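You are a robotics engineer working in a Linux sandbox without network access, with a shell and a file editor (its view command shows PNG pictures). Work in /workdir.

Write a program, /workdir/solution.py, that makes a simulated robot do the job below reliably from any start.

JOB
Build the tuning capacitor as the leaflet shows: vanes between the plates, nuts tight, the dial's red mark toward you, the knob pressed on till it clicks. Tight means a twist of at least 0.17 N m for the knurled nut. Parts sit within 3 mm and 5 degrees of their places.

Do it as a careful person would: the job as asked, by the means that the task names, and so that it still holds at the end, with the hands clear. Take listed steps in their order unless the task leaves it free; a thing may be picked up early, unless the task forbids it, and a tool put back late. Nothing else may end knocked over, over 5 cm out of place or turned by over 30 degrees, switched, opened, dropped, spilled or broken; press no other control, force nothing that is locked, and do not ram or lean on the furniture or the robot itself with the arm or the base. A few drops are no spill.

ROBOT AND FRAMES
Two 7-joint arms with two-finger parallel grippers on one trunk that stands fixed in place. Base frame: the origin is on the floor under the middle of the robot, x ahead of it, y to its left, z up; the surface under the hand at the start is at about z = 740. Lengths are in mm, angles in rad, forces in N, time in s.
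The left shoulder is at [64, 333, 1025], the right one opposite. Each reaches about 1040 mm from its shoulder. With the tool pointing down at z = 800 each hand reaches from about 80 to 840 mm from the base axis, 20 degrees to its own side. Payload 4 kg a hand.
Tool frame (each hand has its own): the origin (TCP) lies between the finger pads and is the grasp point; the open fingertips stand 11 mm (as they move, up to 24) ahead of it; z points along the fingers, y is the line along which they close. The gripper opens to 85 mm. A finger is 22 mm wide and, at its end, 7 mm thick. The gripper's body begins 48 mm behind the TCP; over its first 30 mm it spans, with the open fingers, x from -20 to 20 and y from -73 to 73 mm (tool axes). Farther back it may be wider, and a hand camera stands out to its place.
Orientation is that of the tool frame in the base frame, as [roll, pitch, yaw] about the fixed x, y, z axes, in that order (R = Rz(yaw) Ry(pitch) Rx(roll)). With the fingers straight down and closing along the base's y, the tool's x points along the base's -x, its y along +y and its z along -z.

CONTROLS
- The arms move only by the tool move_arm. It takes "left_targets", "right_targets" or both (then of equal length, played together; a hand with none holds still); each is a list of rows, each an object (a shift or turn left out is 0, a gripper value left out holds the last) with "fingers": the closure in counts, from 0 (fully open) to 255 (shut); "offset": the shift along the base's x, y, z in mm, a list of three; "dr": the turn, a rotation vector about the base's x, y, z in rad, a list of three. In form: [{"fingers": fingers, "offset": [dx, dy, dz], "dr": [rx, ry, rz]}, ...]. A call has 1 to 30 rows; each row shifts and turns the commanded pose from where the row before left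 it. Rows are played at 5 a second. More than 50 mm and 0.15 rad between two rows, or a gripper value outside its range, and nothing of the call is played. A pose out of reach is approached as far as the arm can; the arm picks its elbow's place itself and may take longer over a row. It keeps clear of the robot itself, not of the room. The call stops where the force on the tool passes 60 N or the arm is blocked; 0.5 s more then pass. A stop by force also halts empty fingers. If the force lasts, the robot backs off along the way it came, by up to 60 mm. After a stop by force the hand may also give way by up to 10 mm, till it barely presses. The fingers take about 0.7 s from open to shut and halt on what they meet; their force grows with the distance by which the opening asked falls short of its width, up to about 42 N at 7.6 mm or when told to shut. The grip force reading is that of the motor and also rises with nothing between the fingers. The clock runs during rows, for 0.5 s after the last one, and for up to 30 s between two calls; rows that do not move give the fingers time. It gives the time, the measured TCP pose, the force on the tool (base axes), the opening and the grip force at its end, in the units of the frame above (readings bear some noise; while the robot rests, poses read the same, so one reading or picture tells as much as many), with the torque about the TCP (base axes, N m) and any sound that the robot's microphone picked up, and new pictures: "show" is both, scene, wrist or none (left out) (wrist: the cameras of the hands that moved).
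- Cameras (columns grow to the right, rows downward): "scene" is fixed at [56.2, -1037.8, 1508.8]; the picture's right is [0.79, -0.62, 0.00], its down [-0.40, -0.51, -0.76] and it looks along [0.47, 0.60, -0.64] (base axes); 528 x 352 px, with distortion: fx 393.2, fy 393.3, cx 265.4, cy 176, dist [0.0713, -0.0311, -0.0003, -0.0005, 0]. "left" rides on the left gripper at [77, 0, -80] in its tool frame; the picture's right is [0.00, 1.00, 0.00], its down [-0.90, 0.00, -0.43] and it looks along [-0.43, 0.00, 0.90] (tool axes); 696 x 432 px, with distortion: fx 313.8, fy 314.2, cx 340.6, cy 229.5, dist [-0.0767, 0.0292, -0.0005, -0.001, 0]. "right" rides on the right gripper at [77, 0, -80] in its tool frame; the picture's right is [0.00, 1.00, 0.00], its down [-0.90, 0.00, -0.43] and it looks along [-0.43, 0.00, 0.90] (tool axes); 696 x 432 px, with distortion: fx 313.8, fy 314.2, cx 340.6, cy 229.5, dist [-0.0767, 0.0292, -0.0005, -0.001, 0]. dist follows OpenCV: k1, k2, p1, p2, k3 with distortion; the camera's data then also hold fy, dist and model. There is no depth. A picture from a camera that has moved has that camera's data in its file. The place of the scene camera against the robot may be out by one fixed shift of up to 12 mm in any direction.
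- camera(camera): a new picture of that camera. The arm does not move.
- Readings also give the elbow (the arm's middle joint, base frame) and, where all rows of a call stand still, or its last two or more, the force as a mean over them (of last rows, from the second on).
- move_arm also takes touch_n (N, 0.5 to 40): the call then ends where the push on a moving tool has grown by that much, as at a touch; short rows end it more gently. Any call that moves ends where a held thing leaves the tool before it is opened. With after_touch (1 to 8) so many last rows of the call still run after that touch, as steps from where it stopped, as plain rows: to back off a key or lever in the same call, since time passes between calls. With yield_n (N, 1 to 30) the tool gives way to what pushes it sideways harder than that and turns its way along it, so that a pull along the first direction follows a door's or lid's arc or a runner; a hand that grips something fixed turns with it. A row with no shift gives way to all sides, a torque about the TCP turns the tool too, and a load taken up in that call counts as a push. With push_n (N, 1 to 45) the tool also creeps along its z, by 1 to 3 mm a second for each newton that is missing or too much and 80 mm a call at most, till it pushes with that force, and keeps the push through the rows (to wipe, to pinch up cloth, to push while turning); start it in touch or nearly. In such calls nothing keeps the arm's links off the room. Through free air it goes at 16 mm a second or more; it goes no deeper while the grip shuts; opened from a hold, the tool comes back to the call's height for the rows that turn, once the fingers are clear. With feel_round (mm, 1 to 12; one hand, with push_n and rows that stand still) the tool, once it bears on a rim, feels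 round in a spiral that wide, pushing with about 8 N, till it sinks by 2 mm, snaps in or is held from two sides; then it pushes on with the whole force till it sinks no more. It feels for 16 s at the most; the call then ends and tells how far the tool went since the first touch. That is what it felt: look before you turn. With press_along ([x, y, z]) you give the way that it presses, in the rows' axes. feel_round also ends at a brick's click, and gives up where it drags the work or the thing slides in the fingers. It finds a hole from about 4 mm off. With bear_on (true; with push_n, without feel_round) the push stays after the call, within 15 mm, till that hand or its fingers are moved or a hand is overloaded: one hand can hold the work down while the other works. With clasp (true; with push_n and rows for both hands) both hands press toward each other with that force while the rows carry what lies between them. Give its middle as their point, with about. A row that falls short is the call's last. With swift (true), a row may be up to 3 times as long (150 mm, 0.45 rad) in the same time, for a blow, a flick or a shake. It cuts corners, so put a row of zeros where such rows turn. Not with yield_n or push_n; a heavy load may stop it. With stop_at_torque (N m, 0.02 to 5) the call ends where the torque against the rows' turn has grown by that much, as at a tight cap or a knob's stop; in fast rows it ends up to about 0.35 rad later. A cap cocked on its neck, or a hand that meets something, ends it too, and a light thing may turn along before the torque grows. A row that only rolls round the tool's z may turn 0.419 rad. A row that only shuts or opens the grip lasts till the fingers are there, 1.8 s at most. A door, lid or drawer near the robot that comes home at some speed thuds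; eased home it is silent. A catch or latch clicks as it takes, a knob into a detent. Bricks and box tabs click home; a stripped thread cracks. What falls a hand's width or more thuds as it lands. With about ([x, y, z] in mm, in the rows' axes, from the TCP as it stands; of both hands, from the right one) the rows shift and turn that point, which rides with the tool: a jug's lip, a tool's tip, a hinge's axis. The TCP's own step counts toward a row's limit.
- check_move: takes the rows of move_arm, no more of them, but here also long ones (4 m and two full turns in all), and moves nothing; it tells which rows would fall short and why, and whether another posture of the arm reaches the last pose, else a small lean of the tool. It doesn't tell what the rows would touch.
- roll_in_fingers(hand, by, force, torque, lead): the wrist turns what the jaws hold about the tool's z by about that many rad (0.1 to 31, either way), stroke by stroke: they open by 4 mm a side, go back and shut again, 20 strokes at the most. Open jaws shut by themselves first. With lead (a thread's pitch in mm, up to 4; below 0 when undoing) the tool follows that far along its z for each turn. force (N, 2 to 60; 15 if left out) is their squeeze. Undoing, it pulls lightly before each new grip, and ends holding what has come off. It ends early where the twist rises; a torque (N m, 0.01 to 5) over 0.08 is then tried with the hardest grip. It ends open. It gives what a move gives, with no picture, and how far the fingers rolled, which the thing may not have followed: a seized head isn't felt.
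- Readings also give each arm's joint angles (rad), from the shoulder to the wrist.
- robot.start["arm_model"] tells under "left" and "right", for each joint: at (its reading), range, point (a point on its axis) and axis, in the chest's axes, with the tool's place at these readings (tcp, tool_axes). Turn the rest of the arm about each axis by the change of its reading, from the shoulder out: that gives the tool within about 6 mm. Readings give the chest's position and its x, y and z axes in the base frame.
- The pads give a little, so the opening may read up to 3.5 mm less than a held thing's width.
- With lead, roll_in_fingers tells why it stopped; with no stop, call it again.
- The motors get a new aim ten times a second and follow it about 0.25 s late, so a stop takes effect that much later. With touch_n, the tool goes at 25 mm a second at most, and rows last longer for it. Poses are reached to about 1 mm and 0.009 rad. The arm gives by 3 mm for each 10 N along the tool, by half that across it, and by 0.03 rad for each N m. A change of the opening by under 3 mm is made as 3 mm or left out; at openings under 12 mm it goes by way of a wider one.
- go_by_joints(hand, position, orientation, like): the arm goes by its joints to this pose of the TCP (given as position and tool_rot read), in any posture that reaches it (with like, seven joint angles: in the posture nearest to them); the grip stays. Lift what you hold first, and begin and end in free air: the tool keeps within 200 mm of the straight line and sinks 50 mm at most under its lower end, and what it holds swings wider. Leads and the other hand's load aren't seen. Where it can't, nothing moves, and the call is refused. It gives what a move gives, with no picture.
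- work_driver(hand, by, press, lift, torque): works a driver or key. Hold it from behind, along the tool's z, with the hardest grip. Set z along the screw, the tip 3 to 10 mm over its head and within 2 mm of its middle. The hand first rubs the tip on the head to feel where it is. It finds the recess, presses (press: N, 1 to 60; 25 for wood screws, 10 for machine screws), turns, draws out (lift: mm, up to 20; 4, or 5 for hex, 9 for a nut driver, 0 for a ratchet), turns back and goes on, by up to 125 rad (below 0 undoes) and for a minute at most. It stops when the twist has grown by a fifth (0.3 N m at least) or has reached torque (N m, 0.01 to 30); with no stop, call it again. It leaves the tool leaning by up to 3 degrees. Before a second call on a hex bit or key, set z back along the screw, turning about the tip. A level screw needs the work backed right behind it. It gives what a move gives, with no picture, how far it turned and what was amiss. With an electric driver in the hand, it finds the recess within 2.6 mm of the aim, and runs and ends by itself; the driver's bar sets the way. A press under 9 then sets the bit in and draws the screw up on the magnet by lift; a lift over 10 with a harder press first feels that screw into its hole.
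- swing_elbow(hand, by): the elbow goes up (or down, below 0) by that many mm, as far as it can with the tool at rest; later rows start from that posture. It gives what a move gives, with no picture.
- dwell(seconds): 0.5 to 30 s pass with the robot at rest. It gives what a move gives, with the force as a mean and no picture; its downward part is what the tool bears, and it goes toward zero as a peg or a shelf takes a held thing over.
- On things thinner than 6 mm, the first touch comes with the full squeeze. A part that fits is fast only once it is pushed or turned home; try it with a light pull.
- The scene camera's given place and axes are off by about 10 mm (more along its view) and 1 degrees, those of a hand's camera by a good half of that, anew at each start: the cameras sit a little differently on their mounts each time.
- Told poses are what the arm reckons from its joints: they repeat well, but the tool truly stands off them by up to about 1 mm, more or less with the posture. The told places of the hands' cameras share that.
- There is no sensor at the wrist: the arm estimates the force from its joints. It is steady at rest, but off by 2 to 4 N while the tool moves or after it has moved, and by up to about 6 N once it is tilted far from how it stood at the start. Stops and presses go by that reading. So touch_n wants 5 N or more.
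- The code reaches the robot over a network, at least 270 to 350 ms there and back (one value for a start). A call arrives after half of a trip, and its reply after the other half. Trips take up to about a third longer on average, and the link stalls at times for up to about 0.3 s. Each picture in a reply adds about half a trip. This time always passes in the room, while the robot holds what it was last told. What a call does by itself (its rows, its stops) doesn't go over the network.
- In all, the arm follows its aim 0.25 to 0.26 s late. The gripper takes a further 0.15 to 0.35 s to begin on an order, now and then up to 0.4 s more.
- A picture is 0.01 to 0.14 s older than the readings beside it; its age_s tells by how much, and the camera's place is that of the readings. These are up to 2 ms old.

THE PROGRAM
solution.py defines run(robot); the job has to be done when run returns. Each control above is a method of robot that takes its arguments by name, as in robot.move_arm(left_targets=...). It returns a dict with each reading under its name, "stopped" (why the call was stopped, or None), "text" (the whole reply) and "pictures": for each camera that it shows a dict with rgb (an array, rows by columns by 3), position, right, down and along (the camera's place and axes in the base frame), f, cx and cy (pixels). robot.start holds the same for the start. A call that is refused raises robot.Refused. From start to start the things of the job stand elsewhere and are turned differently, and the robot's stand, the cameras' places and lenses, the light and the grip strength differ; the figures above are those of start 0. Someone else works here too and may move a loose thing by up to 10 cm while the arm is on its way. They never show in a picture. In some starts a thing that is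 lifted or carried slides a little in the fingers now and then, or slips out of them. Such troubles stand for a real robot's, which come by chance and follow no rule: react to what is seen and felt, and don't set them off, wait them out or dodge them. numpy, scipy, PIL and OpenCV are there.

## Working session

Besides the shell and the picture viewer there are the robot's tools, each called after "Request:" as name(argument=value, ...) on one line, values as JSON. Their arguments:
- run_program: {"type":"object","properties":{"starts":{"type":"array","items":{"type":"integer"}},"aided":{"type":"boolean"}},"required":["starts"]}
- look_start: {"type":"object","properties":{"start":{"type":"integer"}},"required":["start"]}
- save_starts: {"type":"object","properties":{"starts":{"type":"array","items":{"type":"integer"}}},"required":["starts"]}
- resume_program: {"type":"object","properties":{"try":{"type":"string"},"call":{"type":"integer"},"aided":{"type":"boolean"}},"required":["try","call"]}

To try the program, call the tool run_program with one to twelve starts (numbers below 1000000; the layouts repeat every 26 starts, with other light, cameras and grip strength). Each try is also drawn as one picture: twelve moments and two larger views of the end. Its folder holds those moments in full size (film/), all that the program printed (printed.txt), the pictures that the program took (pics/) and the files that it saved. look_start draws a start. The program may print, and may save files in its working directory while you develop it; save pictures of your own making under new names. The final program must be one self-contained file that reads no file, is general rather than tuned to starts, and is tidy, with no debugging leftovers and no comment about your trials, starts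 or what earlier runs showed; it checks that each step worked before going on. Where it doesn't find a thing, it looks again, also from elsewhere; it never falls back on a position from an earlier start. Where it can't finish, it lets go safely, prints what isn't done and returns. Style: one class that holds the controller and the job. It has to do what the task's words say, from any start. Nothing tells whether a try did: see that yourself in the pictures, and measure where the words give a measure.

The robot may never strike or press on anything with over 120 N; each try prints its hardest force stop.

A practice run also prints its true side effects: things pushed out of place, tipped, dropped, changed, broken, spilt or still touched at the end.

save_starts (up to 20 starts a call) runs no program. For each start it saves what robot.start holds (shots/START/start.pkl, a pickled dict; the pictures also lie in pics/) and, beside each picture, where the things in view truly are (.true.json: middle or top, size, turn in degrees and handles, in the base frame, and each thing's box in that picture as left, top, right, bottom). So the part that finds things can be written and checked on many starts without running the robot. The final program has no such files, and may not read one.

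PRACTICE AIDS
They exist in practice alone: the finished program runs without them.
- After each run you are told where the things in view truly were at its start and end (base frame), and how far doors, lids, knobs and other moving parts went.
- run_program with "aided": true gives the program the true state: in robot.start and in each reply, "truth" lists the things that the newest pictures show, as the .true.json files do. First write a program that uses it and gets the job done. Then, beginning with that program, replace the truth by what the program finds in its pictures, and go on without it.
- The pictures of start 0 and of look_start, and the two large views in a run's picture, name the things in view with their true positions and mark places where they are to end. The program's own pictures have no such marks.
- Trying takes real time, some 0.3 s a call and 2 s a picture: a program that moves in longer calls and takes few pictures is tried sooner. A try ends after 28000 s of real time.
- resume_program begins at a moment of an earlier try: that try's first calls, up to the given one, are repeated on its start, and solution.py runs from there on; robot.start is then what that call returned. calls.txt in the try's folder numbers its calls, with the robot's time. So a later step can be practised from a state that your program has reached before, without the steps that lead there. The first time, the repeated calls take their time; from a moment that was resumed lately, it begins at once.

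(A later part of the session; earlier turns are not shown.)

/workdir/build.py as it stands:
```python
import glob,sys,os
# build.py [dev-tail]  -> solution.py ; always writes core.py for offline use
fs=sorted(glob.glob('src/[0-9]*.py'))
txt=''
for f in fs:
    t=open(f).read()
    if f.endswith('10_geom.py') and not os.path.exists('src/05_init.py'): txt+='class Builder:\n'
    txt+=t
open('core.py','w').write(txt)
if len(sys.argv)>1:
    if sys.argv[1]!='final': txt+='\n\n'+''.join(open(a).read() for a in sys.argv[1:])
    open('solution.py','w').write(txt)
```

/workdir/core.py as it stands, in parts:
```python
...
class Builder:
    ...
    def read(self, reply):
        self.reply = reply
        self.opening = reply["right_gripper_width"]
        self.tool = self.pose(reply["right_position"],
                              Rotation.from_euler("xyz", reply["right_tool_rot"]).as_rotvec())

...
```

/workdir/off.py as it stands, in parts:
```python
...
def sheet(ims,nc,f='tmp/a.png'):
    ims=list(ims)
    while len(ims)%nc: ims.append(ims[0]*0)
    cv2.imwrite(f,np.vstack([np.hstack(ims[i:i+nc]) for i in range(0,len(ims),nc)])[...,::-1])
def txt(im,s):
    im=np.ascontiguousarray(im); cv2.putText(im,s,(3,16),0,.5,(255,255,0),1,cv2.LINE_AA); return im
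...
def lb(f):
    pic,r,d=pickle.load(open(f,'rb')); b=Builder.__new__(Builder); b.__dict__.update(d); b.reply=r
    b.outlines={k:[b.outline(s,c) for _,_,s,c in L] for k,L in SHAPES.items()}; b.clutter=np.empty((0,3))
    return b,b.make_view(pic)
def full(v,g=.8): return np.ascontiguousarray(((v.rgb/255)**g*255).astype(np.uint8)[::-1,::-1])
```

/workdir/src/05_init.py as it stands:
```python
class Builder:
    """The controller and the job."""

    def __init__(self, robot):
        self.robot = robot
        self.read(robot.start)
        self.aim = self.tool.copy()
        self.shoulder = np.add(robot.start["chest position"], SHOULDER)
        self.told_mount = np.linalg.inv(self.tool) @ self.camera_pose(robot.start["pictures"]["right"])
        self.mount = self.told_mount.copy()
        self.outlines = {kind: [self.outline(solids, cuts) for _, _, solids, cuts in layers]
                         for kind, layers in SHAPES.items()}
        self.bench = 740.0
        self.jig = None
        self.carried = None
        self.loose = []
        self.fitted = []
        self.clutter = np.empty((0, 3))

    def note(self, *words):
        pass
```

Request:
run_program(starts=[1,4,8,9,10,12,13,16])

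```text
start 1: the program ran to its end; ended at 913 s after 370 calls; force stops 0; side effects: tc nut2 is still touched; picture: runs/020_start1/film.png
truly, at the start (base frame, mm): stator plate middle [365.0, -428.0, 745.0], turned -121.0 degrees; rotor vane middle [476.0, -631.0, 745.0], turned -99.0 degrees; stator plate middle [445.0, -341.0, 745.0], turned -91.0 degrees; rotor vane middle [444.0, -707.0, 745.0], turned -96.0 degrees; stator plate middle [505.0, -402.0, 745.0], turned -94.0 degrees; rotor vane middle [535.0, -632.0, 745.0], turned -85.0 degrees; stator plate middle [538.0, -274.0, 745.0], turned 105.0 degrees; rotor vane middle [536.0, -713.0, 745.0], turned -71.0 degrees; stator plate middle [582.0, -393.0, 745.0], turned -120.0 degrees; rotor vane middle [655.0, -511.0, 745.0], turned -58.0 degrees; stator plate middle [707.0, -281.0, 745.0], turned -73.0 degrees; ceramic bridge middle [397.0, -587.0, 746.0], turned 89.0 degrees; tuning dial middle [676.0, -696.0, 745.0], turned 6.0 degrees; knurled nut middle [400.0, -788.0, 748.0], turned -21.0 degrees; knurled nut middle [503.0, -838.0, 748.0], turned 115.0 degrees; tuning knob middle [566.0, -781.0, 749.0], turned 100.0 degrees
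truly, at the end (base frame, mm): stator plate middle [543.0, -520.0, 778.0], turned -90.0 degrees; rotor vane middle [534.0, -520.0, 790.0], turned -91.0 degrees; stator plate middle [543.0, -520.0, 787.0], turned -90.0 degrees; rotor vane middle [534.0, -520.0, 808.0], turned -91.0 degrees; stator plate middle [543.0, -520.0, 760.0], turned -90.0 degrees; rotor vane middle [534.0, -520.0, 772.0], turned -92.0 degrees; stator plate middle [543.0, -520.0, 796.0], turned -90.0 degrees; rotor vane middle [534.0, -520.0, 799.0], turned -91.0 degrees; stator plate middle [543.0, -520.0, 769.0], turned -90.0 degrees; rotor vane middle [534.0, -520.0, 781.0], turned -91.0 degrees; stator plate middle [543.0, -520.0, 805.0], turned -90.0 degrees; ceramic bridge middle [534.0, -520.0, 815.0], turned -90.0 degrees; tuning dial middle [676.0, -696.0, 745.0], turned 6.0 degrees; knurled nut middle [543.0, -557.0, 829.0], turned -142.0 degrees; knurled nut middle [543.0, -482.0, 845.0], turned 117.0 degrees; tuning knob middle [566.0, -781.0, 749.0], turned 100.0 degrees
FAILED step 13 call 370 RuntimeError('the nut would not go on')

start 4: the program ran to its end; ended at 1161 s after 399 calls; force stops 0; side effects: none; picture: runs/020_start4/film.png
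truly, at the start (base frame, mm): stator plate middle [505.0, -357.0, 745.0], turned -96.0 degrees; rotor vane middle [502.0, -568.0, 745.0], turned -111.0 degrees; stator plate middle [407.0, -304.0, 745.0], turned -125.0 degrees; rotor vane middle [391.0, -579.0, 745.0], turned -130.0 degrees; stator plate middle [573.0, -334.0, 745.0], turned -102.0 degrees; rotor vane middle [688.0, -474.0, 745.0], turned -97.0 degrees; stator plate middle [516.0, -194.0, 745.0], turned -107.0 degrees; rotor vane middle [577.0, -656.0, 745.0], turned -110.0 degrees; stator plate middle [672.0, -355.0, 745.0], turned 107.0 degrees; rotor vane middle [635.0, -571.0, 745.0], turned 69.0 degrees; stator plate middle [655.0, -207.0, 745.0], turned -59.0 degrees; ceramic bridge middle [411.0, -430.0, 746.0], turned 125.0 degrees; tuning dial middle [708.0, -583.0, 745.0], turned -27.0 degrees; knurled nut middle [529.0, -787.0, 748.0], turned 111.0 degrees; knurled nut middle [683.0, -763.0, 748.0], turned 82.0 degrees; tuning knob middle [771.0, -690.0, 749.0], turned 84.0 degrees
truly, at the end (base frame, mm): stator plate middle [593.0, -470.0, 760.0], turned -90.0 degrees; rotor vane middle [584.0, -470.0, 790.0], turned -90.0 degrees; stator plate middle [593.0, -470.0, 787.0], turned -90.0 degrees; stator plate middle [593.0, -470.0, 769.0], turned -90.0 degrees; rotor vane middle [584.0, -470.0, 772.0], turned -90.0 degrees; stator plate middle [593.0, -470.0, 805.0], turned -90.0 degrees; rotor vane middle [584.0, -471.0, 799.0], turned -96.0 degrees; stator plate middle [593.0, -470.0, 778.0], turned -90.0 degrees; rotor vane middle [584.0, -470.0, 781.0], turned -92.0 degrees; stator plate middle [593.0, -470.0, 796.0], turned -90.0 degrees; ceramic bridge middle [584.0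, -470.0, 815.0], turned -90.0 degrees; tuning dial middle [575.0, -470.0, 825.0], turned -90.0 degrees; knurled nut middle [593.0, -433.0, 829.0], turned 62.0 degrees; knurled nut middle [593.0, -507.0, 829.0], turned -38.0 degrees; tuning knob middle [575.0, -470.0, 840.0], turned 25.0 degrees; tuning capacitor leaflet middle [872.0, -420.0, 873.0], turned -95.0 degrees
DONE 399

start 8: the program ran to its end; ended at 1201 s after 411 calls; force stops 0; side effects: tc dial is still touched; picture: runs/020_start8/film.png
truly, at the start (base frame, mm): stator plate middle [516.0, -389.0, 745.0], turned -79.0 degrees; rotor vane middle [495.0, -607.0, 745.0], turned -105.0 degrees; stator plate middle [495.0, -271.0, 745.0], turned -84.0 degrees; rotor vane middle [456.0, -734.0, 745.0], turned -117.0 degrees; stator plate middle [603.0, -398.0, 745.0], turned -91.0 degrees; rotor vane middle [578.0, -624.0, 745.0], turned -78.0 degrees; stator plate middle [569.0, -266.0, 745.0], turned -86.0 degrees; rotor vane middle [543.0, -733.0, 745.0], turned -64.0 degrees; stator plate middle [694.0, -438.0, 745.0], turned -68.0 degrees; rotor vane middle [690.0, -545.0, 745.0], turned -81.0 degrees; stator plate middle [711.0, -272.0, 745.0], turned 77.0 degrees; ceramic bridge middle [458.0, -509.0, 746.0], turned -115.0 degrees; tuning dial middle [678.0, -693.0, 745.0], turned 135.0 degrees; knurled nut middle [509.0, -817.0, 748.0], turned 65.0 degrees; knurled nut middle [704.0, -799.0, 748.0], turned 102.0 degrees; tuning knob middle [606.0, -747.0, 749.0], turned 104.0 degrees
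truly, at the end (base frame, mm): stator plate middle [593.0, -519.0, 769.0], turned -90.0 degrees; rotor vane middle [584.0, -520.0, 790.0], turned -90.0 degrees; stator plate middle [593.0, -519.0, 796.0], turned -90.0 degrees; rotor vane middle [584.0, -520.0, 808.0], turned -90.0 degrees; stator plate middle [593.0, -520.0, 760.0], turned -90.0 degrees; rotor vane middle [584.0, -519.0, 772.0], turned -90.0 degrees; stator plate middle [593.0, -520.0, 787.0], turned -90.0 degrees; rotor vane middle [584.0, -520.0, 799.0], turned -90.0 degrees; stator plate middle [593.0, -520.0, 778.0], turned -90.0 degrees; rotor vane middle [584.0, -520.0, 781.0], turned -91.0 degrees; stator plate middle [593.0, -520.0, 805.0], turned -90.0 degrees; ceramic bridge middle [585.0, -520.0, 815.0], turned -90.0 degrees; tuning dial middle [577.0, -519.0, 852.0], turned -98.0 degrees; knurled nut middle [593.0, -557.0, 829.0], turned -55.0 degrees; knurled nut middle [593.0, -483.0, 829.0], turned 12.0 degrees; tuning knob middle [606.0, -747.0, 749.0], turned 104.0 degrees
FAILED step 14 call 411 RuntimeError('the dial would not go on')

start 9: the program ran to its end; ended at 1197 s after 420 calls; force stops 0; side effects: none; picture: runs/020_start9/film.png
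truly, at the start (base frame, mm): stator plate middle [415.0, -430.0, 745.0], turned -106.0 degrees; rotor vane middle [418.0, -537.0, 745.0], turned -73.0 degrees; stator plate middle [443.0, -281.0, 745.0], turned -118.0 degrees; rotor vane middle [482.0, -658.0, 745.0], turned -78.0 degrees; stator plate middle [595.0, -334.0, 745.0], turned -102.0 degrees; rotor vane middle [571.0, -576.0, 745.0], turned -92.0 degrees; stator plate middle [592.0, -205.0, 745.0], turned -77.0 degrees; rotor vane middle [597.0, -651.0, 745.0], turned -94.0 degrees; stator plate middle [685.0, -328.0, 745.0], turned -73.0 degrees; rotor vane middle [682.0, -558.0, 745.0], turned -84.0 degrees; stator plate middle [709.0, -205.0, 745.0], turned -104.0 degrees; ceramic bridge middle [714.0, -457.0, 746.0], turned -85.0 degrees; tuning dial middle [690.0, -676.0, 745.0], turned -6.0 degrees; knurled nut middle [384.0, -705.0, 748.0], turned 72.0 degrees; knurled nut middle [523.0, -742.0, 748.0], turned 95.0 degrees; tuning knob middle [667.0, -744.0, 749.0], turned 32.0 degrees
truly, at the end (base frame, mm): stator plate middle [593.0, -470.0, 769.0], turned -90.0 degrees; rotor vane middle [583.0, -470.0, 790.0], turned -90.0 degrees; stator plate middle [593.0, -470.0, 787.0], turned -90.0 degrees; stator plate middle [593.0, -470.0, 760.0], turned -90.0 degrees; rotor vane middle [584.0, -470.0, 772.0], turned -90.0 degrees; stator plate middle [593.0, -470.0, 796.0], turned -90.0 degrees; rotor vane middle [584.0, -470.0, 799.0], turned -90.0 degrees; stator plate middle [593.0, -470.0, 778.0], turned -90.0 degrees; rotor vane middle [584.0, -470.0, 781.0], turned -90.0 degrees; stator plate middle [593.0, -470.0, 805.0], turned -90.0 degrees; ceramic bridge middle [584.0, -470.0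, 815.0], turned -90.0 degrees; tuning dial middle [575.0, -470.0, 825.0], turned -90.0 degrees; knurled nut middle [593.0, -433.0, 829.0], turned 31.0 degrees; knurled nut middle [593.0, -507.0, 829.0], turned -25.0 degrees; tuning knob middle [575.0, -470.0, 840.0], turned -18.0 degrees; tuning capacitor leaflet middle [875.0, -473.0, 873.0], turned -84.0 degrees
DONE 420

start 10: the program ran to its end; ended at 1045 s after 423 calls; force stops 0; side effects: tc nut2 is still touched; picture: runs/020_start10/film.png
truly, at the start (base frame, mm): stator plate middle [524.0, -351.0, 745.0], turned -89.0 degrees; rotor vane middle [448.0, -548.0, 745.0], turned -74.0 degrees; stator plate middle [521.0, -239.0, 745.0], turned -95.0 degrees; rotor vane middle [521.0, -706.0, 745.0], turned -93.0 degrees; stator plate middle [586.0, -342.0, 745.0], turned -85.0 degrees; rotor vane middle [576.0, -591.0, 745.0], turned -54.0 degrees; stator plate middle [596.0, -205.0, 745.0], turned -78.0 degrees; rotor vane middle [600.0, -682.0, 745.0], turned 23.0 degrees; stator plate middle [679.0, -369.0, 745.0], turned -93.0 degrees; rotor vane middle [655.0, -585.0, 745.0], turned -85.0 degrees; stator plate middle [703.0, -241.0, 745.0], turned -61.0 degrees; ceramic bridge middle [449.0, -426.0, 746.0], turned -104.0 degrees; tuning dial middle [677.0, -653.0, 745.0], turned -90.0 degrees; knurled nut middle [424.0, -705.0, 748.0], turned 62.0 degrees; knurled nut middle [566.0, -769.0, 748.0], turned -58.0 degrees; tuning knob middle [677.0, -752.0, 749.0], turned 87.0 degrees
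truly, at the end (base frame, mm): stator plate middle [593.0, -469.0, 769.0], turned -90.0 degrees; rotor vane middle [584.0, -469.0, 790.0], turned -90.0 degrees; stator plate middle [593.0, -469.0, 787.0], turned -90.0 degrees; rotor vane middle [584.0, -469.0, 808.0], turned -90.0 degrees; stator plate middle [593.0, -470.0, 760.0], turned -90.0 degrees; rotor vane middle [584.0, -470.0, 772.0], turned -90.0 degrees; stator plate middle [593.0, -470.0, 805.0], turned -90.0 degrees; rotor vane middle [584.0, -470.0, 799.0], turned -90.0 degrees; stator plate middle [593.0, -469.0, 778.0], turned -90.0 degrees; rotor vane middle [584.0, -470.0, 781.0], turned -91.0 degrees; stator plate middle [593.0, -470.0, 796.0], turned -90.0 degrees; ceramic bridge middle [584.0, -469.0, 815.0], turned -90.0 degrees; tuning dial middle [677.0, -653.0, 745.0], turned -90.0 degrees; knurled nut middle [593.0, -507.0, 829.0], turned -58.0 degrees; knurled nut middle [593.0, -432.0, 844.0], turned -56.0 degrees; tuning knob middle [677.0, -752.0, 749.0], turned 87.0 degrees
FAILED step 13 call 423 RuntimeError('the nut would not go on')

start 12: the program ran to its end; ended at 84 s after 36 calls; force stops 0; side effects: tc stator1 is still touched; picture: runs/020_start12/film.png
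truly, at the start (base frame, mm): stator plate middle [416.0, -373.0, 745.0], turned -87.0 degrees; rotor vane middle [445.0, -574.0, 745.0], turned -116.0 degrees; stator plate middle [429.0, -249.0, 745.0], turned -116.0 degrees; rotor vane middle [463.0, -653.0, 745.0], turned -104.0 degrees; stator plate middle [512.0, -316.0, 745.0], turned -107.0 degrees; rotor vane middle [436.0, -475.0, 745.0], turned -59.0 degrees; stator plate middle [547.0, -200.0, 745.0], turned 80.0 degrees; rotor vane middle [542.0, -607.0, 745.0], turned -105.0 degrees; stator plate middle [654.0, -362.0, 745.0], turned -32.0 degrees; rotor vane middle [664.0, -570.0, 745.0], turned -124.0 degrees; stator plate middle [671.0, -228.0, 745.0], turned -109.0 degrees; ceramic bridge middle [325.0, -485.0, 746.0], turned 115.0 degrees; tuning dial middle [575.0, -698.0, 745.0], turned -42.0 degrees; knurled nut middle [545.0, -792.0, 748.0], turned 103.0 degrees; knurled nut middle [393.0, -691.0, 748.0], turned 120.0 degrees; tuning knob middle [673.0, -643.0, 749.0], turned 165.0 degrees
truly, at the end (base frame, mm): stator plate middle [543.0, -445.0, 807.0], turned -96.0 degrees; rotor vane middle [445.0, -574.0, 745.0], turned -116.0 degrees; stator plate middle [429.0, -249.0, 745.0], turned -116.0 degrees; rotor vane middle [463.0, -653.0, 745.0], turned -104.0 degrees; stator plate middle [512.0, -316.0, 745.0], turned -107.0 degrees; rotor vane middle [436.0, -475.0, 745.0], turned -59.0 degrees; stator plate middle [547.0, -200.0, 745.0], turned 80.0 degrees; rotor vane middle [542.0, -607.0, 745.0], turned -105.0 degrees; stator plate middle [654.0, -362.0, 745.0], turned -32.0 degrees; rotor vane middle [664.0, -570.0, 745.0], turned -124.0 degrees; stator plate middle [671.0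, -228.0, 745.0], turned -109.0 degrees; ceramic bridge middle [325.0, -485.0, 746.0], turned 115.0 degrees; tuning dial middle [575.0, -698.0, 745.0], turned -42.0 degrees; knurled nut middle [545.0, -792.0, 748.0], turned 103.0 degrees; knurled nut middle [393.0, -691.0, 748.0], turned 120.0 degrees; tuning knob middle [673.0, -643.0, 749.0], turned 165.0 degrees
FAILED step 0 call 36 RuntimeError('the plate would not go on')

start 13: the program ran to its end; ended at 218 s after 112 calls; force stops 0; side effects: none; picture: runs/020_start13/film.png
truly, at the start (base frame, mm): stator plate middle [482.0, -332.0, 745.0], turned -102.0 degrees; rotor vane middle [449.0, -580.0, 745.0], turned -107.0 degrees; stator plate middle [405.0, -274.0, 745.0], turned -69.0 degrees; rotor vane middle [530.0, -621.0, 745.0], turned -83.0 degrees; stator plate middle [568.0, -343.0, 745.0], turned -83.0 degrees; rotor vane middle [591.0, -577.0, 745.0], turned -80.0 degrees; stator plate middle [527.0, -190.0, 745.0], turned -80.0 degrees; rotor vane middle [594.0, -652.0, 745.0], turned -98.0 degrees; stator plate middle [669.0, -366.0, 745.0], turned -91.0 degrees; rotor vane middle [666.0, -582.0, 745.0], turned -96.0 degrees; stator plate middle [663.0, -236.0, 745.0], turned -57.0 degrees; ceramic bridge middle [458.0, -477.0, 746.0], turned -102.0 degrees; tuning dial middle [684.0, -683.0, 745.0], turned 0.0 degrees; knurled nut middle [468.0, -681.0, 748.0], turned 79.0 degrees; knurled nut middle [525.0, -740.0, 748.0], turned 127.0 degrees; tuning knob middle [601.0, -739.0, 749.0], turned 67.0 degrees
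truly, at the end (base frame, mm): stator plate middle [637.0, -475.0, 750.0], turned -89.0 degrees; rotor vane middle [449.0, -580.0, 745.0], turned -107.0 degrees; stator plate middle [405.0, -274.0, 745.0], turned -69.0 degrees; rotor vane middle [530.0, -621.0, 745.0], turned -83.0 degrees; stator plate middle [593.0, -470.0, 761.0], turned -89.0 degrees; rotor vane middle [584.0, -470.0, 772.0], turned -90.0 degrees; stator plate middle [527.0, -190.0, 745.0], turned -80.0 degrees; rotor vane middle [594.0, -652.0, 745.0], turned -98.0 degrees; stator plate middle [593.0, -470.0, 770.0], turned -90.0 degrees; rotor vane middle [584.0, -470.0, 781.0], turned -91.0 degrees; stator plate middle [663.0, -236.0, 745.0], turned -57.0 degrees; ceramic bridge middle [458.0, -477.0, 746.0], turned -102.0 degrees; tuning dial middle [684.0, -683.0, 745.0], turned 0.0 degrees; knurled nut middle [468.0, -681.0, 748.0], turned 79.0 degrees; knurled nut middle [525.0, -740.0, 748.0], turned 127.0 degrees; tuning knob middle [601.0, -739.0, 749.0], turned 67.0 degrees
FAILED step 4 call 112 RuntimeError('the plate would not go on')

start 16: the program ran to its end; ended at 1130 s after 370 calls; force stops 0; side effects: none; picture: runs/020_start16/film.png
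truly, at the start (base frame, mm): stator plate middle [513.0, -354.0, 745.0], turned -52.0 degrees; rotor vane middle [522.0, -550.0, 745.0], turned -108.0 degrees; stator plate middle [460.0, -238.0, 745.0], turned -82.0 degrees; rotor vane middle [500.0, -688.0, 745.0], turned -63.0 degrees; stator plate middle [645.0, -338.0, 745.0], turned -91.0 degrees; rotor vane middle [611.0, -590.0, 745.0], turned -64.0 degrees; stator plate middle [639.0, -206.0, 745.0], turned -112.0 degrees; rotor vane middle [565.0, -708.0, 745.0], turned -98.0 degrees; stator plate middle [732.0, -401.0, 745.0], turned -92.0 degrees; rotor vane middle [708.0, -595.0, 745.0], turned 148.0 degrees; stator plate middle [729.0, -201.0, 745.0], turned -91.0 degrees; ceramic bridge middle [499.0, -447.0, 746.0], turned -166.0 degrees; tuning dial middle [687.0, -687.0, 745.0], turned -1.0 degrees; knurled nut middle [437.0, -692.0, 748.0], turned -165.0 degrees; knurled nut middle [502.0, -621.0, 748.0], turned 89.0 degrees; tuning knob middle [698.0, -769.0, 749.0], turned 68.0 degrees
truly, at the end (base frame, mm): stator plate middle [643.0, -470.0, 778.0], turned -90.0 degrees; rotor vane middle [634.0, -470.0, 781.0], turned -90.0 degrees; stator plate middle [643.0, -470.0, 796.0], turned -90.0 degrees; stator plate middle [643.0, -470.0, 769.0], turned -90.0 degrees; rotor vane middle [634.0, -470.0, 772.0], turned -90.0 degrees; stator plate middle [643.0, -470.0, 787.0], turned -91.0 degrees; rotor vane middle [634.0, -470.0, 799.0], turned -90.0 degrees; stator plate middle [643.0, -470.0, 760.0], turned -90.0 degrees; rotor vane middle [634.0, -470.0, 790.0], turned -90.0 degrees; stator plate middle [643.0, -470.0, 805.0], turned -90.0 degrees; ceramic bridge middle [635.0, -470.0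, 815.0], turned -90.0 degrees; tuning dial middle [625.0, -470.0, 825.0], turned -90.0 degrees; knurled nut middle [643.0, -433.0, 829.0], turned 158.0 degrees; knurled nut middle [643.0, -507.0, 829.0], turned -30.0 degrees; tuning knob middle [625.0, -470.0, 840.0], turned 9.0 degrees; tuning capacitor leaflet middle [881.0, -464.0, 873.0], turned -86.0 degrees
DONE 370
```

```bash
cd /workdir; python3 lg.py $(ls runs | grep ^020) | grep -v "calibrated\|survey 4 () 16\|>  (fingers rolled: 7\.[0-9]* strokes: [34])\|pressed 26" | cut -c1-190
```

```text
===== 020_start1
 12 nut [280 t716]    > TWIST (fingers rolled: 1.274 strokes: 3)
 12 nut [282 t727]    >  (fingers rolled: 1.501 strokes: 2)
 13 nut [302 t763] lowered [17.96 36.62 86.01 -0.13 -0.33 0.13]
 13 nut [305 t771] lowered [18.31 36.80 86.61 0.05 -0.22 0.13]
 13 nut [308 t779] lowered [17.71 36.90 86.91 0.05 -0.22 0.13]
 13 nut [311 t787] lowered [18.11 36.80 88.01 0.05 -0.22 0.13]
 13 nut [321 t804] lowered [18.05 36.52 86.31 0.16 -0.10 0.13]
 13 nut [324 t813] lowered [17.80 36.99 87.31 0.10 -0.22 0.13]
 13 nut [327 t821] lowered [18.10 36.69 87.91 0.10 -0.22 0.13]
 13 nut [330 t829] lowered [17.55 36.89 88.71 0.10 -0.10 0.13]
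 13 nut [340 t846] lowered [18.29 36.71 86.40 0.07 -0.26 0.36]
 13 nut [343 t853] lowered [18.47 36.46 87.80 0.18 -0.21 0.25]
 13 nut [346 t862] lowered [18.16 36.76 88.00 0.18 -0.21 0.25]
 13 nut [349 t869] lowered [18.24 36.56 89.00 0.18 -0.15 0.25]
 13 nut [359 t887] lowered [17.92 36.36 86.08 -0.27 -0.06 0.25]
 13 nut [362 t895] lowered [18.22 36.61 87.18 -0.16 -0.06 0.25]
 13 nut [365 t902] lowered [18.22 36.71 88.28 -0.16 -0.06 0.25]
 13 nut [368 t910] lowered [18.32 36.71 89.08 -0.16 -0.06 0.25]
 13 nut [370 t913] FAILED Traceback (most recent call last):
 13 nut RuntimeError: the nut would not go on
 13 nut 
===== 020_start10
 0 plate [36 t84] in hand plate 0.82 [0.26 0.03 -1.44 -1.07 -1.32 -0.23]
 9 vane [205 t376]    > stopped in row 3: the held thing left the tool; the commanded pose is now the measured one () F (-0.40 -0.10 -0.20) w 0.00 at [512.80 -705.00 144.94]
 9 vane [205 t376] LOST the vane slipped out of the fingers
 9 vane [214 t397] survey 4 () 7
 10 plate [241 t447]    > stopped in row 8: the held thing left the tool; the commanded pose is now the measured one (heard: thud) F (-0.30 0.60 0.70) w 0.00 at [591.80 -342.10 152.54]
 10 plate [241 t447] LOST the plate slipped out of the fingers
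 10 plate [250 t466] survey 4 () 6
 12 nut [304 t560] lowered [18.14 -37.94 86.12 -0.09 -0.14 -0.17]
 12 nut [307 t568] lowered [18.00 -37.49 86.52 0.03 -0.26 -0.17]
 12 nut [310 t575] lowered [18.10 -37.49 87.52 0.03 -0.26 -0.17]
 12 nut [313 t583] lowered [18.54 -37.47 87.82 0.08 -0.14 -0.17]
 12 nut [333 t845]    > TWIST (fingers rolled: 4.904 strokes: 6)
 12 nut [335 t864]    >  (fingers rolled: 1.501 strokes: 3)
 13 nut [355 t900] lowered [18.15 36.17 86.13 0.13 0.17 0.06]
 13 nut [358 t907] lowered [17.97 36.57 86.53 0.13 0.11 0.06]
 13 nut [361 t915] lowered [18.07 36.60 87.83 0.18 0.11 0.06]
 13 nut [364 t923] lowered [18.02 36.82 87.63 0.24 0.23 0.06]
 13 nut [371 t932]    > stopped in row 7: TOUCH () F (-1.60 0.20 0.70) w 23.80 at [593.20 -432.70 112.24]
 13 nut [371 t932] lowered [18.17 35.68 86.02 -0.13 -0.09 0.17]
 13 nut [374 t940] lowered [18.16 35.73 86.02 -0.24 -0.08 0.06]
 13 nut [377 t947] lowered [18.16 35.73 86.02 -0.24 -0.08 0.17]
 13 nut [380 t955] lowered [17.84 36.28 87.42 -0.13 -0.02 0.06]
 13 nut [383 t963] lowered [18.14 36.08 88.42 -0.13 -0.02 0.06]
 13 nut [393 t979] lowered [18.01 35.62 86.13 -0.23 0.09 -0.05]
 13 nut [396 t987] lowered [18.06 36.18 88.13 -0.11 -0.03 0.06]
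 13 nut [399 t995] lowered [17.96 36.18 88.12 0.12 -0.03 0.06]
 13 nut [402 t1003] lowered [18.31 36.31 89.12 0.17 -0.14 0.06]
 13 nut [412 t1020] lowered [18.34 35.87 87.12 -0.20 0.18 0.06]
 13 nut [415 t1027] lowered [18.14 36.27 87.52 -0.20 0.18 0.06]
 13 nut [418 t1035] lowered [18.34 36.37 88.42 -0.20 0.18 0.06]
 13 nut [421 t1043] lowered [18.04 36.17 89.02 -0.20 0.18 0.06]
 13 nut [423 t1045] FAILED Traceback (most recent call last):
 13 nut RuntimeError: the nut would not go on
 13 nut 
===== 020_start12
 0 plate [36 t84] in hand plate 0.27 [-0.93 -1.02 0.73 -3.95 0.48 -0.73]
 0 plate [36 t84]   slid plate 0.42 [0.67 -3.06 -4.09 8.65 1.87 -0.70]
 0 plate [36 t84] FAILED Traceback (most recent call last):
 0 plate RuntimeError: the plate would not go on
 0 plate 
===== 020_start13
 4 plate [112 t217]    > stopped in row 1: the held thing left the tool; the commanded pose is now the measured one () F (-0.30 0.80 1.60) w 6.50 at [593.00 -442.30 123.00]
 4 plate [112 t217] in hand plate 0.26 [1.32 0.51 -0.52 -0.80 0.22 0.58]
 4 plate [112 t217]   slid plate 0.35 [0.87 -5.04 -5.27 -1.34 0.50 0.05]
 4 plate [112 t217] FAILED Traceback (most recent call last):
 4 plate RuntimeError: the plate would not go on
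 4 plate 
===== 020_start16
 5 vane [133 t262] aligned [-1.20 0.29 -0.29 -0.08 -0.18 -0.27]
 12 nut [267 t495]    > stopped in row 6: TOUCH () F (-0.40 2.10 1.20) w 24.00 at [643.10 -506.80 112.87]
 12 nut [267 t495] lowered [17.85 -37.40 85.72 -0.08 0.03 -0.04]
 12 nut [280 t761]    > TWIST (fingers rolled: 5.061 strokes: 8)
 12 nut [282 t775]    > TWIST (fingers rolled: 0.279 strokes: 2)
 13 nut [310 t1008]    > TWIST (fingers rolled: 6.72 strokes: 5)
 13 nut [312 t1028]    >  (fingers rolled: 1.501 strokes: 3)
 15 knob [367 t1125]    >  (heard: snap) F (-7.90 3.70 25.70) w 0.00 at [625.30 -469.40 133.47]
===== 020_start4
 1 vane [57 t120] aligned [-0.27 1.02 0.19 -0.03 -0.08 0.15]
 12 nut [274 t532]    > stopped in row 3: the held thing left the tool; the commanded pose is now the measured one () F (-0.40 0.50 -1.80) w 0.00 at [615.10 -687.90 52.40]
 12 nut [274 t532] LOST the nut slipped out of the fingers
 12 nut [283 t553] survey 4 () 4
 12 nut [309 t792]    > TWIST (fingers rolled: 0.559 strokes: 2)
 12 nut [311 t805]    > TWIST (fingers rolled: 0.035 strokes: 2)
 13 nut [339 t1042]    > TWIST (fingers rolled: 6.789 strokes: 5)
 13 nut [341 t1056]    > TWIST (fingers rolled: 0.035 strokes: 2)
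 14 dial [359 t1088] in hand dial 0.64 [-0.05 0.05 0.02 -0.11 -0.06 -0.28]
 15 knob [385 t1136] in hand knob 0.62 [0.24 -0.27 0.01 0.37 -0.21 0.00]
 15 knob [389 t1143] in hand knob 0.63 [0.03 0.13 -0.01 0.30 -0.13 -0.00]
 15 knob [396 t1156]    >  (heard: snap) F (-6.40 1.40 26.50) w 0.00 at [576.00 -469.10 133.80]
===== 020_start8
 12 nut [280 t713]    > TWIST (fingers rolled: 1.449 strokes: 3)
 12 nut [282 t723]    >  (fingers rolled: 1.501 strokes: 2)
 13 nut [310 t777]    > stopped in row 6: TOUCH () F (0.20 -0.80 -2.00) w 23.80 at [593.10 -482.90 112.53]
 13 nut [310 t777] lowered [18.23 37.16 85.46 -0.11 0.02 0.29]
 13 nut [321 t984]    > TWIST (fingers rolled: 7.034 strokes: 5)
 13 nut [323 t994]    >  (fingers rolled: 1.501 strokes: 2)
 14 dial [340 t1028]    > stopped in row 15: TOUCH () F (-0.60 -0.20 -1.80) w 17.60 at [575.60 -519.80 115.03]
 14 dial [340 t1028] lowered [-0.29 0.68 88.29 0.04 0.23 -0.40]
 14 dial [343 t1037]    > stopped in row 3: TOUCH () F (-1.40 0.20 -0.80) w 17.60 at [575.20 -520.30 114.53]
 14 dial [343 t1037] lowered [-0.69 0.18 87.79 0.04 0.23 -0.40]
 14 dial [346 t1045] lowered [-0.54 0.22 87.69 -0.08 0.12 -0.35]
 14 dial [349 t1053] lowered [-0.44 0.22 87.79 -0.08 0.12 -0.29]
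 14 dial [352 t1062] lowered [-0.09 -0.25 88.19 -0.02 0.00 -0.17]
 14 dial [359 t1073]    > stopped in row 15: TOUCH () F (0.00 -0.80 -1.00) w 17.60 at [575.60 -520.00 114.93]
 14 dial [359 t1073] lowered [-0.21 0.44 88.18 -0.04 -0.14 -0.02]
 14 dial [362 t1082] lowered [-0.16 0.41 87.98 -0.10 -0.25 -0.02]
 14 dial [365 t1090]    > stopped in row 3: TOUCH () F (-0.70 0.10 -2.40) w 17.60 at [575.90 -520.10 115.33]
 14 dial [365 t1090] lowered [0.14 0.34 88.58 -0.04 -0.25 -0.02]
 14 dial [368 t1098]    > stopped in row 3: TOUCH () F (0.60 -1.70 -0.20) w 17.60 at [575.80 -519.80 115.13]
 14 dial [368 t1098] lowered [0.04 0.61 88.38 -0.10 -0.25 -0.02]
 14 dial [371 t1107]    > stopped in row 3: TOUCH () F (1.00 -0.30 -1.00) w 17.60 at [575.20 -520.20 114.43]
 14 dial [371 t1107] lowered [-0.56 0.24 87.68 -0.04 -0.25 -0.02]
 14 dial [378 t1118]    > stopped in row 15: TOUCH () F (0.30 -0.50 0.20) w 17.60 at [575.80 -520.00 114.93]
 14 dial [378 t1118] lowered [-0.11 0.56 88.18 0.24 0.05 0.12]
 14 dial [381 t1127] lowered [-0.16 0.45 87.87 0.01 -0.07 0.12]
 14 dial [384 t1135]    > stopped in row 3: TOUCH () F (0.70 -1.20 0.00) w 17.60 at [576.10 -519.70 115.23]
 14 dial [384 t1135] lowered [0.24 0.81 88.47 0.12 -0.07 0.12]
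 14 dial [387 t1144]    > stopped in row 3: TOUCH () F (0.40 -1.30 -0.90) w 17.60 at [575.30 -520.30 114.43]
 14 dial [387 t1144] lowered [-0.56 0.15 87.67 0.01 -0.07 0.12]
 14 dial [390 t1152] lowered [-0.56 0.05 86.57 0.00 0.16 0.12]
 14 dial [391 t1153] in hand dial 0.64 [0.26 0.15 0.05 -0.15 0.00 0.11]
 14 dial [397 t1164]    > stopped in row 15: TOUCH () F (-0.50 -0.30 1.20) w 17.60 at [576.20 -520.00 114.93]
 14 dial [397 t1164] lowered [0.02 0.37 88.17 -0.10 0.27 0.05]
 14 dial [400 t1172] lowered [-0.01 0.23 87.87 0.01 0.33 0.05]
 14 dial [403 t1180]    > stopped in row 3: TOUCH () F (-1.40 -0.30 -0.50) w 17.60 at [576.30 -519.90 115.03]
 14 dial [403 t1180] lowered [0.12 0.53 88.27 0.01 0.28 0.05]
 14 dial [406 t1189]    > stopped in row 3: TOUCH () F (-0.20 -0.10 -0.20) w 17.60 at [575.70 -520.40 114.43]
 14 dial [406 t1189] lowered [-0.46 0.00 87.66 -0.04 0.22 0.05]
 14 dial [409 t1197] lowered [-0.47 -0.00 85.57 -0.05 0.45 0.17]
 14 dial [410 t1198] in hand dial 0.61 [0.31 0.15 0.05 -0.11 0.03 0.16]
 14 dial [411 t1200] FAILED Traceback (most recent call last):
 14 dial RuntimeError: the dial would not go on
 14 dial 
===== 020_start9
 4 plate [112 t212] approach plate [684.96 -328.14 738.86 0.00 0.00 17.79] None None 25.49 0.00 12
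 12 nut [280 t494] lowered [17.82 -37.72 86.24 0.01 0.21 -0.10]
 12 nut [283 t501] lowered [18.02 -37.43 86.84 0.01 0.21 -0.10]
 12 nut [286 t509] lowered [17.72 -37.47 87.54 0.12 0.21 0.02]
 12 nut [289 t517] lowered [18.38 -37.53 88.34 0.01 0.09 0.02]
 12 nut [299 t533] lowered [18.04 -37.59 86.01 -0.18 -0.10 0.01]
 12 nut [302 t541] lowered [18.04 -37.43 87.11 -0.07 -0.10 0.01]
 12 nut [305 t549] lowered [17.84 -37.43 87.91 -0.07 -0.10 0.01]
 12 nut [308 t556] lowered [18.14 -37.34 88.61 -0.07 -0.10 0.01]
 12 nut [315 t566]    > stopped in row 7: TOUCH () F (1.60 -0.20 -0.50) w 23.60 at [593.20 -506.90 112.22]
 12 nut [315 t566] lowered [17.90 -37.70 85.86 0.12 0.09 -0.04]
 12 nut [330 t842]    > TWIST (fingers rolled: 2.461 strokes: 4)
 12 nut [332 t853]    >  (fingers rolled: 1.501 strokes: 2)
 13 nut [360 t1086]    > TWIST (fingers rolled: 7.4 strokes: 5)
 13 nut [362 t1096]    >  (fingers rolled: 1.501 strokes: 2)
 14 dial [380 t1130] in hand dial 0.62 [0.19 0.09 -0.01 -0.20 0.07 0.27]
 15 knob [406 t1174] in hand knob 0.64 [-0.04 -0.76 -0.06 -0.24 0.09 -0.00]
 15 knob [410 t1180] in hand knob 0.55 [-0.01 0.07 -0.05 -0.08 0.02 0.00]
 15 knob [417 t1192]    >  (heard: snap) F (-6.80 0.60 25.90) w 0.00 at [575.40 -469.70 133.52]
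```

```bash
cd /workdir && python3 build.py; grep -h "dial" runs/020_start8/log.txt | grep -v lowered | head -7 | cut -c1-150; grep -h "seated vane\|in hand vane\|take vane" runs/020_start4/log.txt | sed -n 13,16p | cut -c1-120;  python3 - <<'EOF'
from off import *
import re
ims=[]
def crop(f,c,h):
    b,v=lb(f'runs/{f}.pkl'); im=full(v); c=(696-c[0],432-c[1])
    return txt(cv2.resize(im[max(0,c[1]-h):c[1]+h,c[0]-h:c[0]+h],(400,400),interpolation=cv2.INTER_CUBIC),f)
n=[int(x) for x in re.findall(r'\[(\d+) t\d+\] in hand dial',open('runs/020_start8/log.txt').read())]
m=[int(x) for x in re.findall(r'\[(\d+) t\d+\] seated',open('runs/020_start4/log.txt').read())]
ims=[crop('020_start8/v%03d'%n[0],(340,290),75),crop('020_start12/v036',(340,250),170),crop('020_start13/v112',(340,250),170)]
ims+=[crop('020_start4/v%03d'%m[k],(340,240),110) for k in (7,8,9)]
sheet(ims,3)
EOF
```

```text
[327 t999] == step 14 dial
[329 t1006] approach dial [678.27 -692.00 739.80 -0.00 -0.00 -135.78] [678.18 -692.15 739.69 -0.00 -0.00 -134.97] 1.98 33.20 0.00 2
[333 t1013] take dial [0.30 0.04 26.71 -127.27 -127.25 -0.04] 18.00 [-0.31 0.09 0.39 -0.03 -0.00 0.01]
[337 t1022] in hand dial 0.68 [-0.54 0.54 -0.03 0.10 -0.24 -0.10]
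[353 t1063] in hand dial 0.68 [0.31 0.18 0.05 -0.15 -0.05 -0.57]
[356 t1067] in hand dial 0.72 [0.03 -0.00 -0.01 -0.02 -0.25 -0.30]
[372 t1108] in hand dial 0.72 [0.33 0.17 0.05 -0.12 0.04 -0.26]
[165 t330] take vane [-0.29 0.41 26.80 -127.57 126.84 -0.09] 18.00 [0.05 -0.36 -0.00 -0.03 0.11 -0.33]
[169 t336] in hand vane 0.87 [0.35 -0.41 -0.02 -0.12 0.10 0.14]
[173 t344] in hand vane 0.87 [0.01 0.12 -0.01 -0.26 0.11 -0.11]
[178 t352] seated vane 0.79 [-0.02 -0.19 -0.70 -0.19 0.12 0.66]
```

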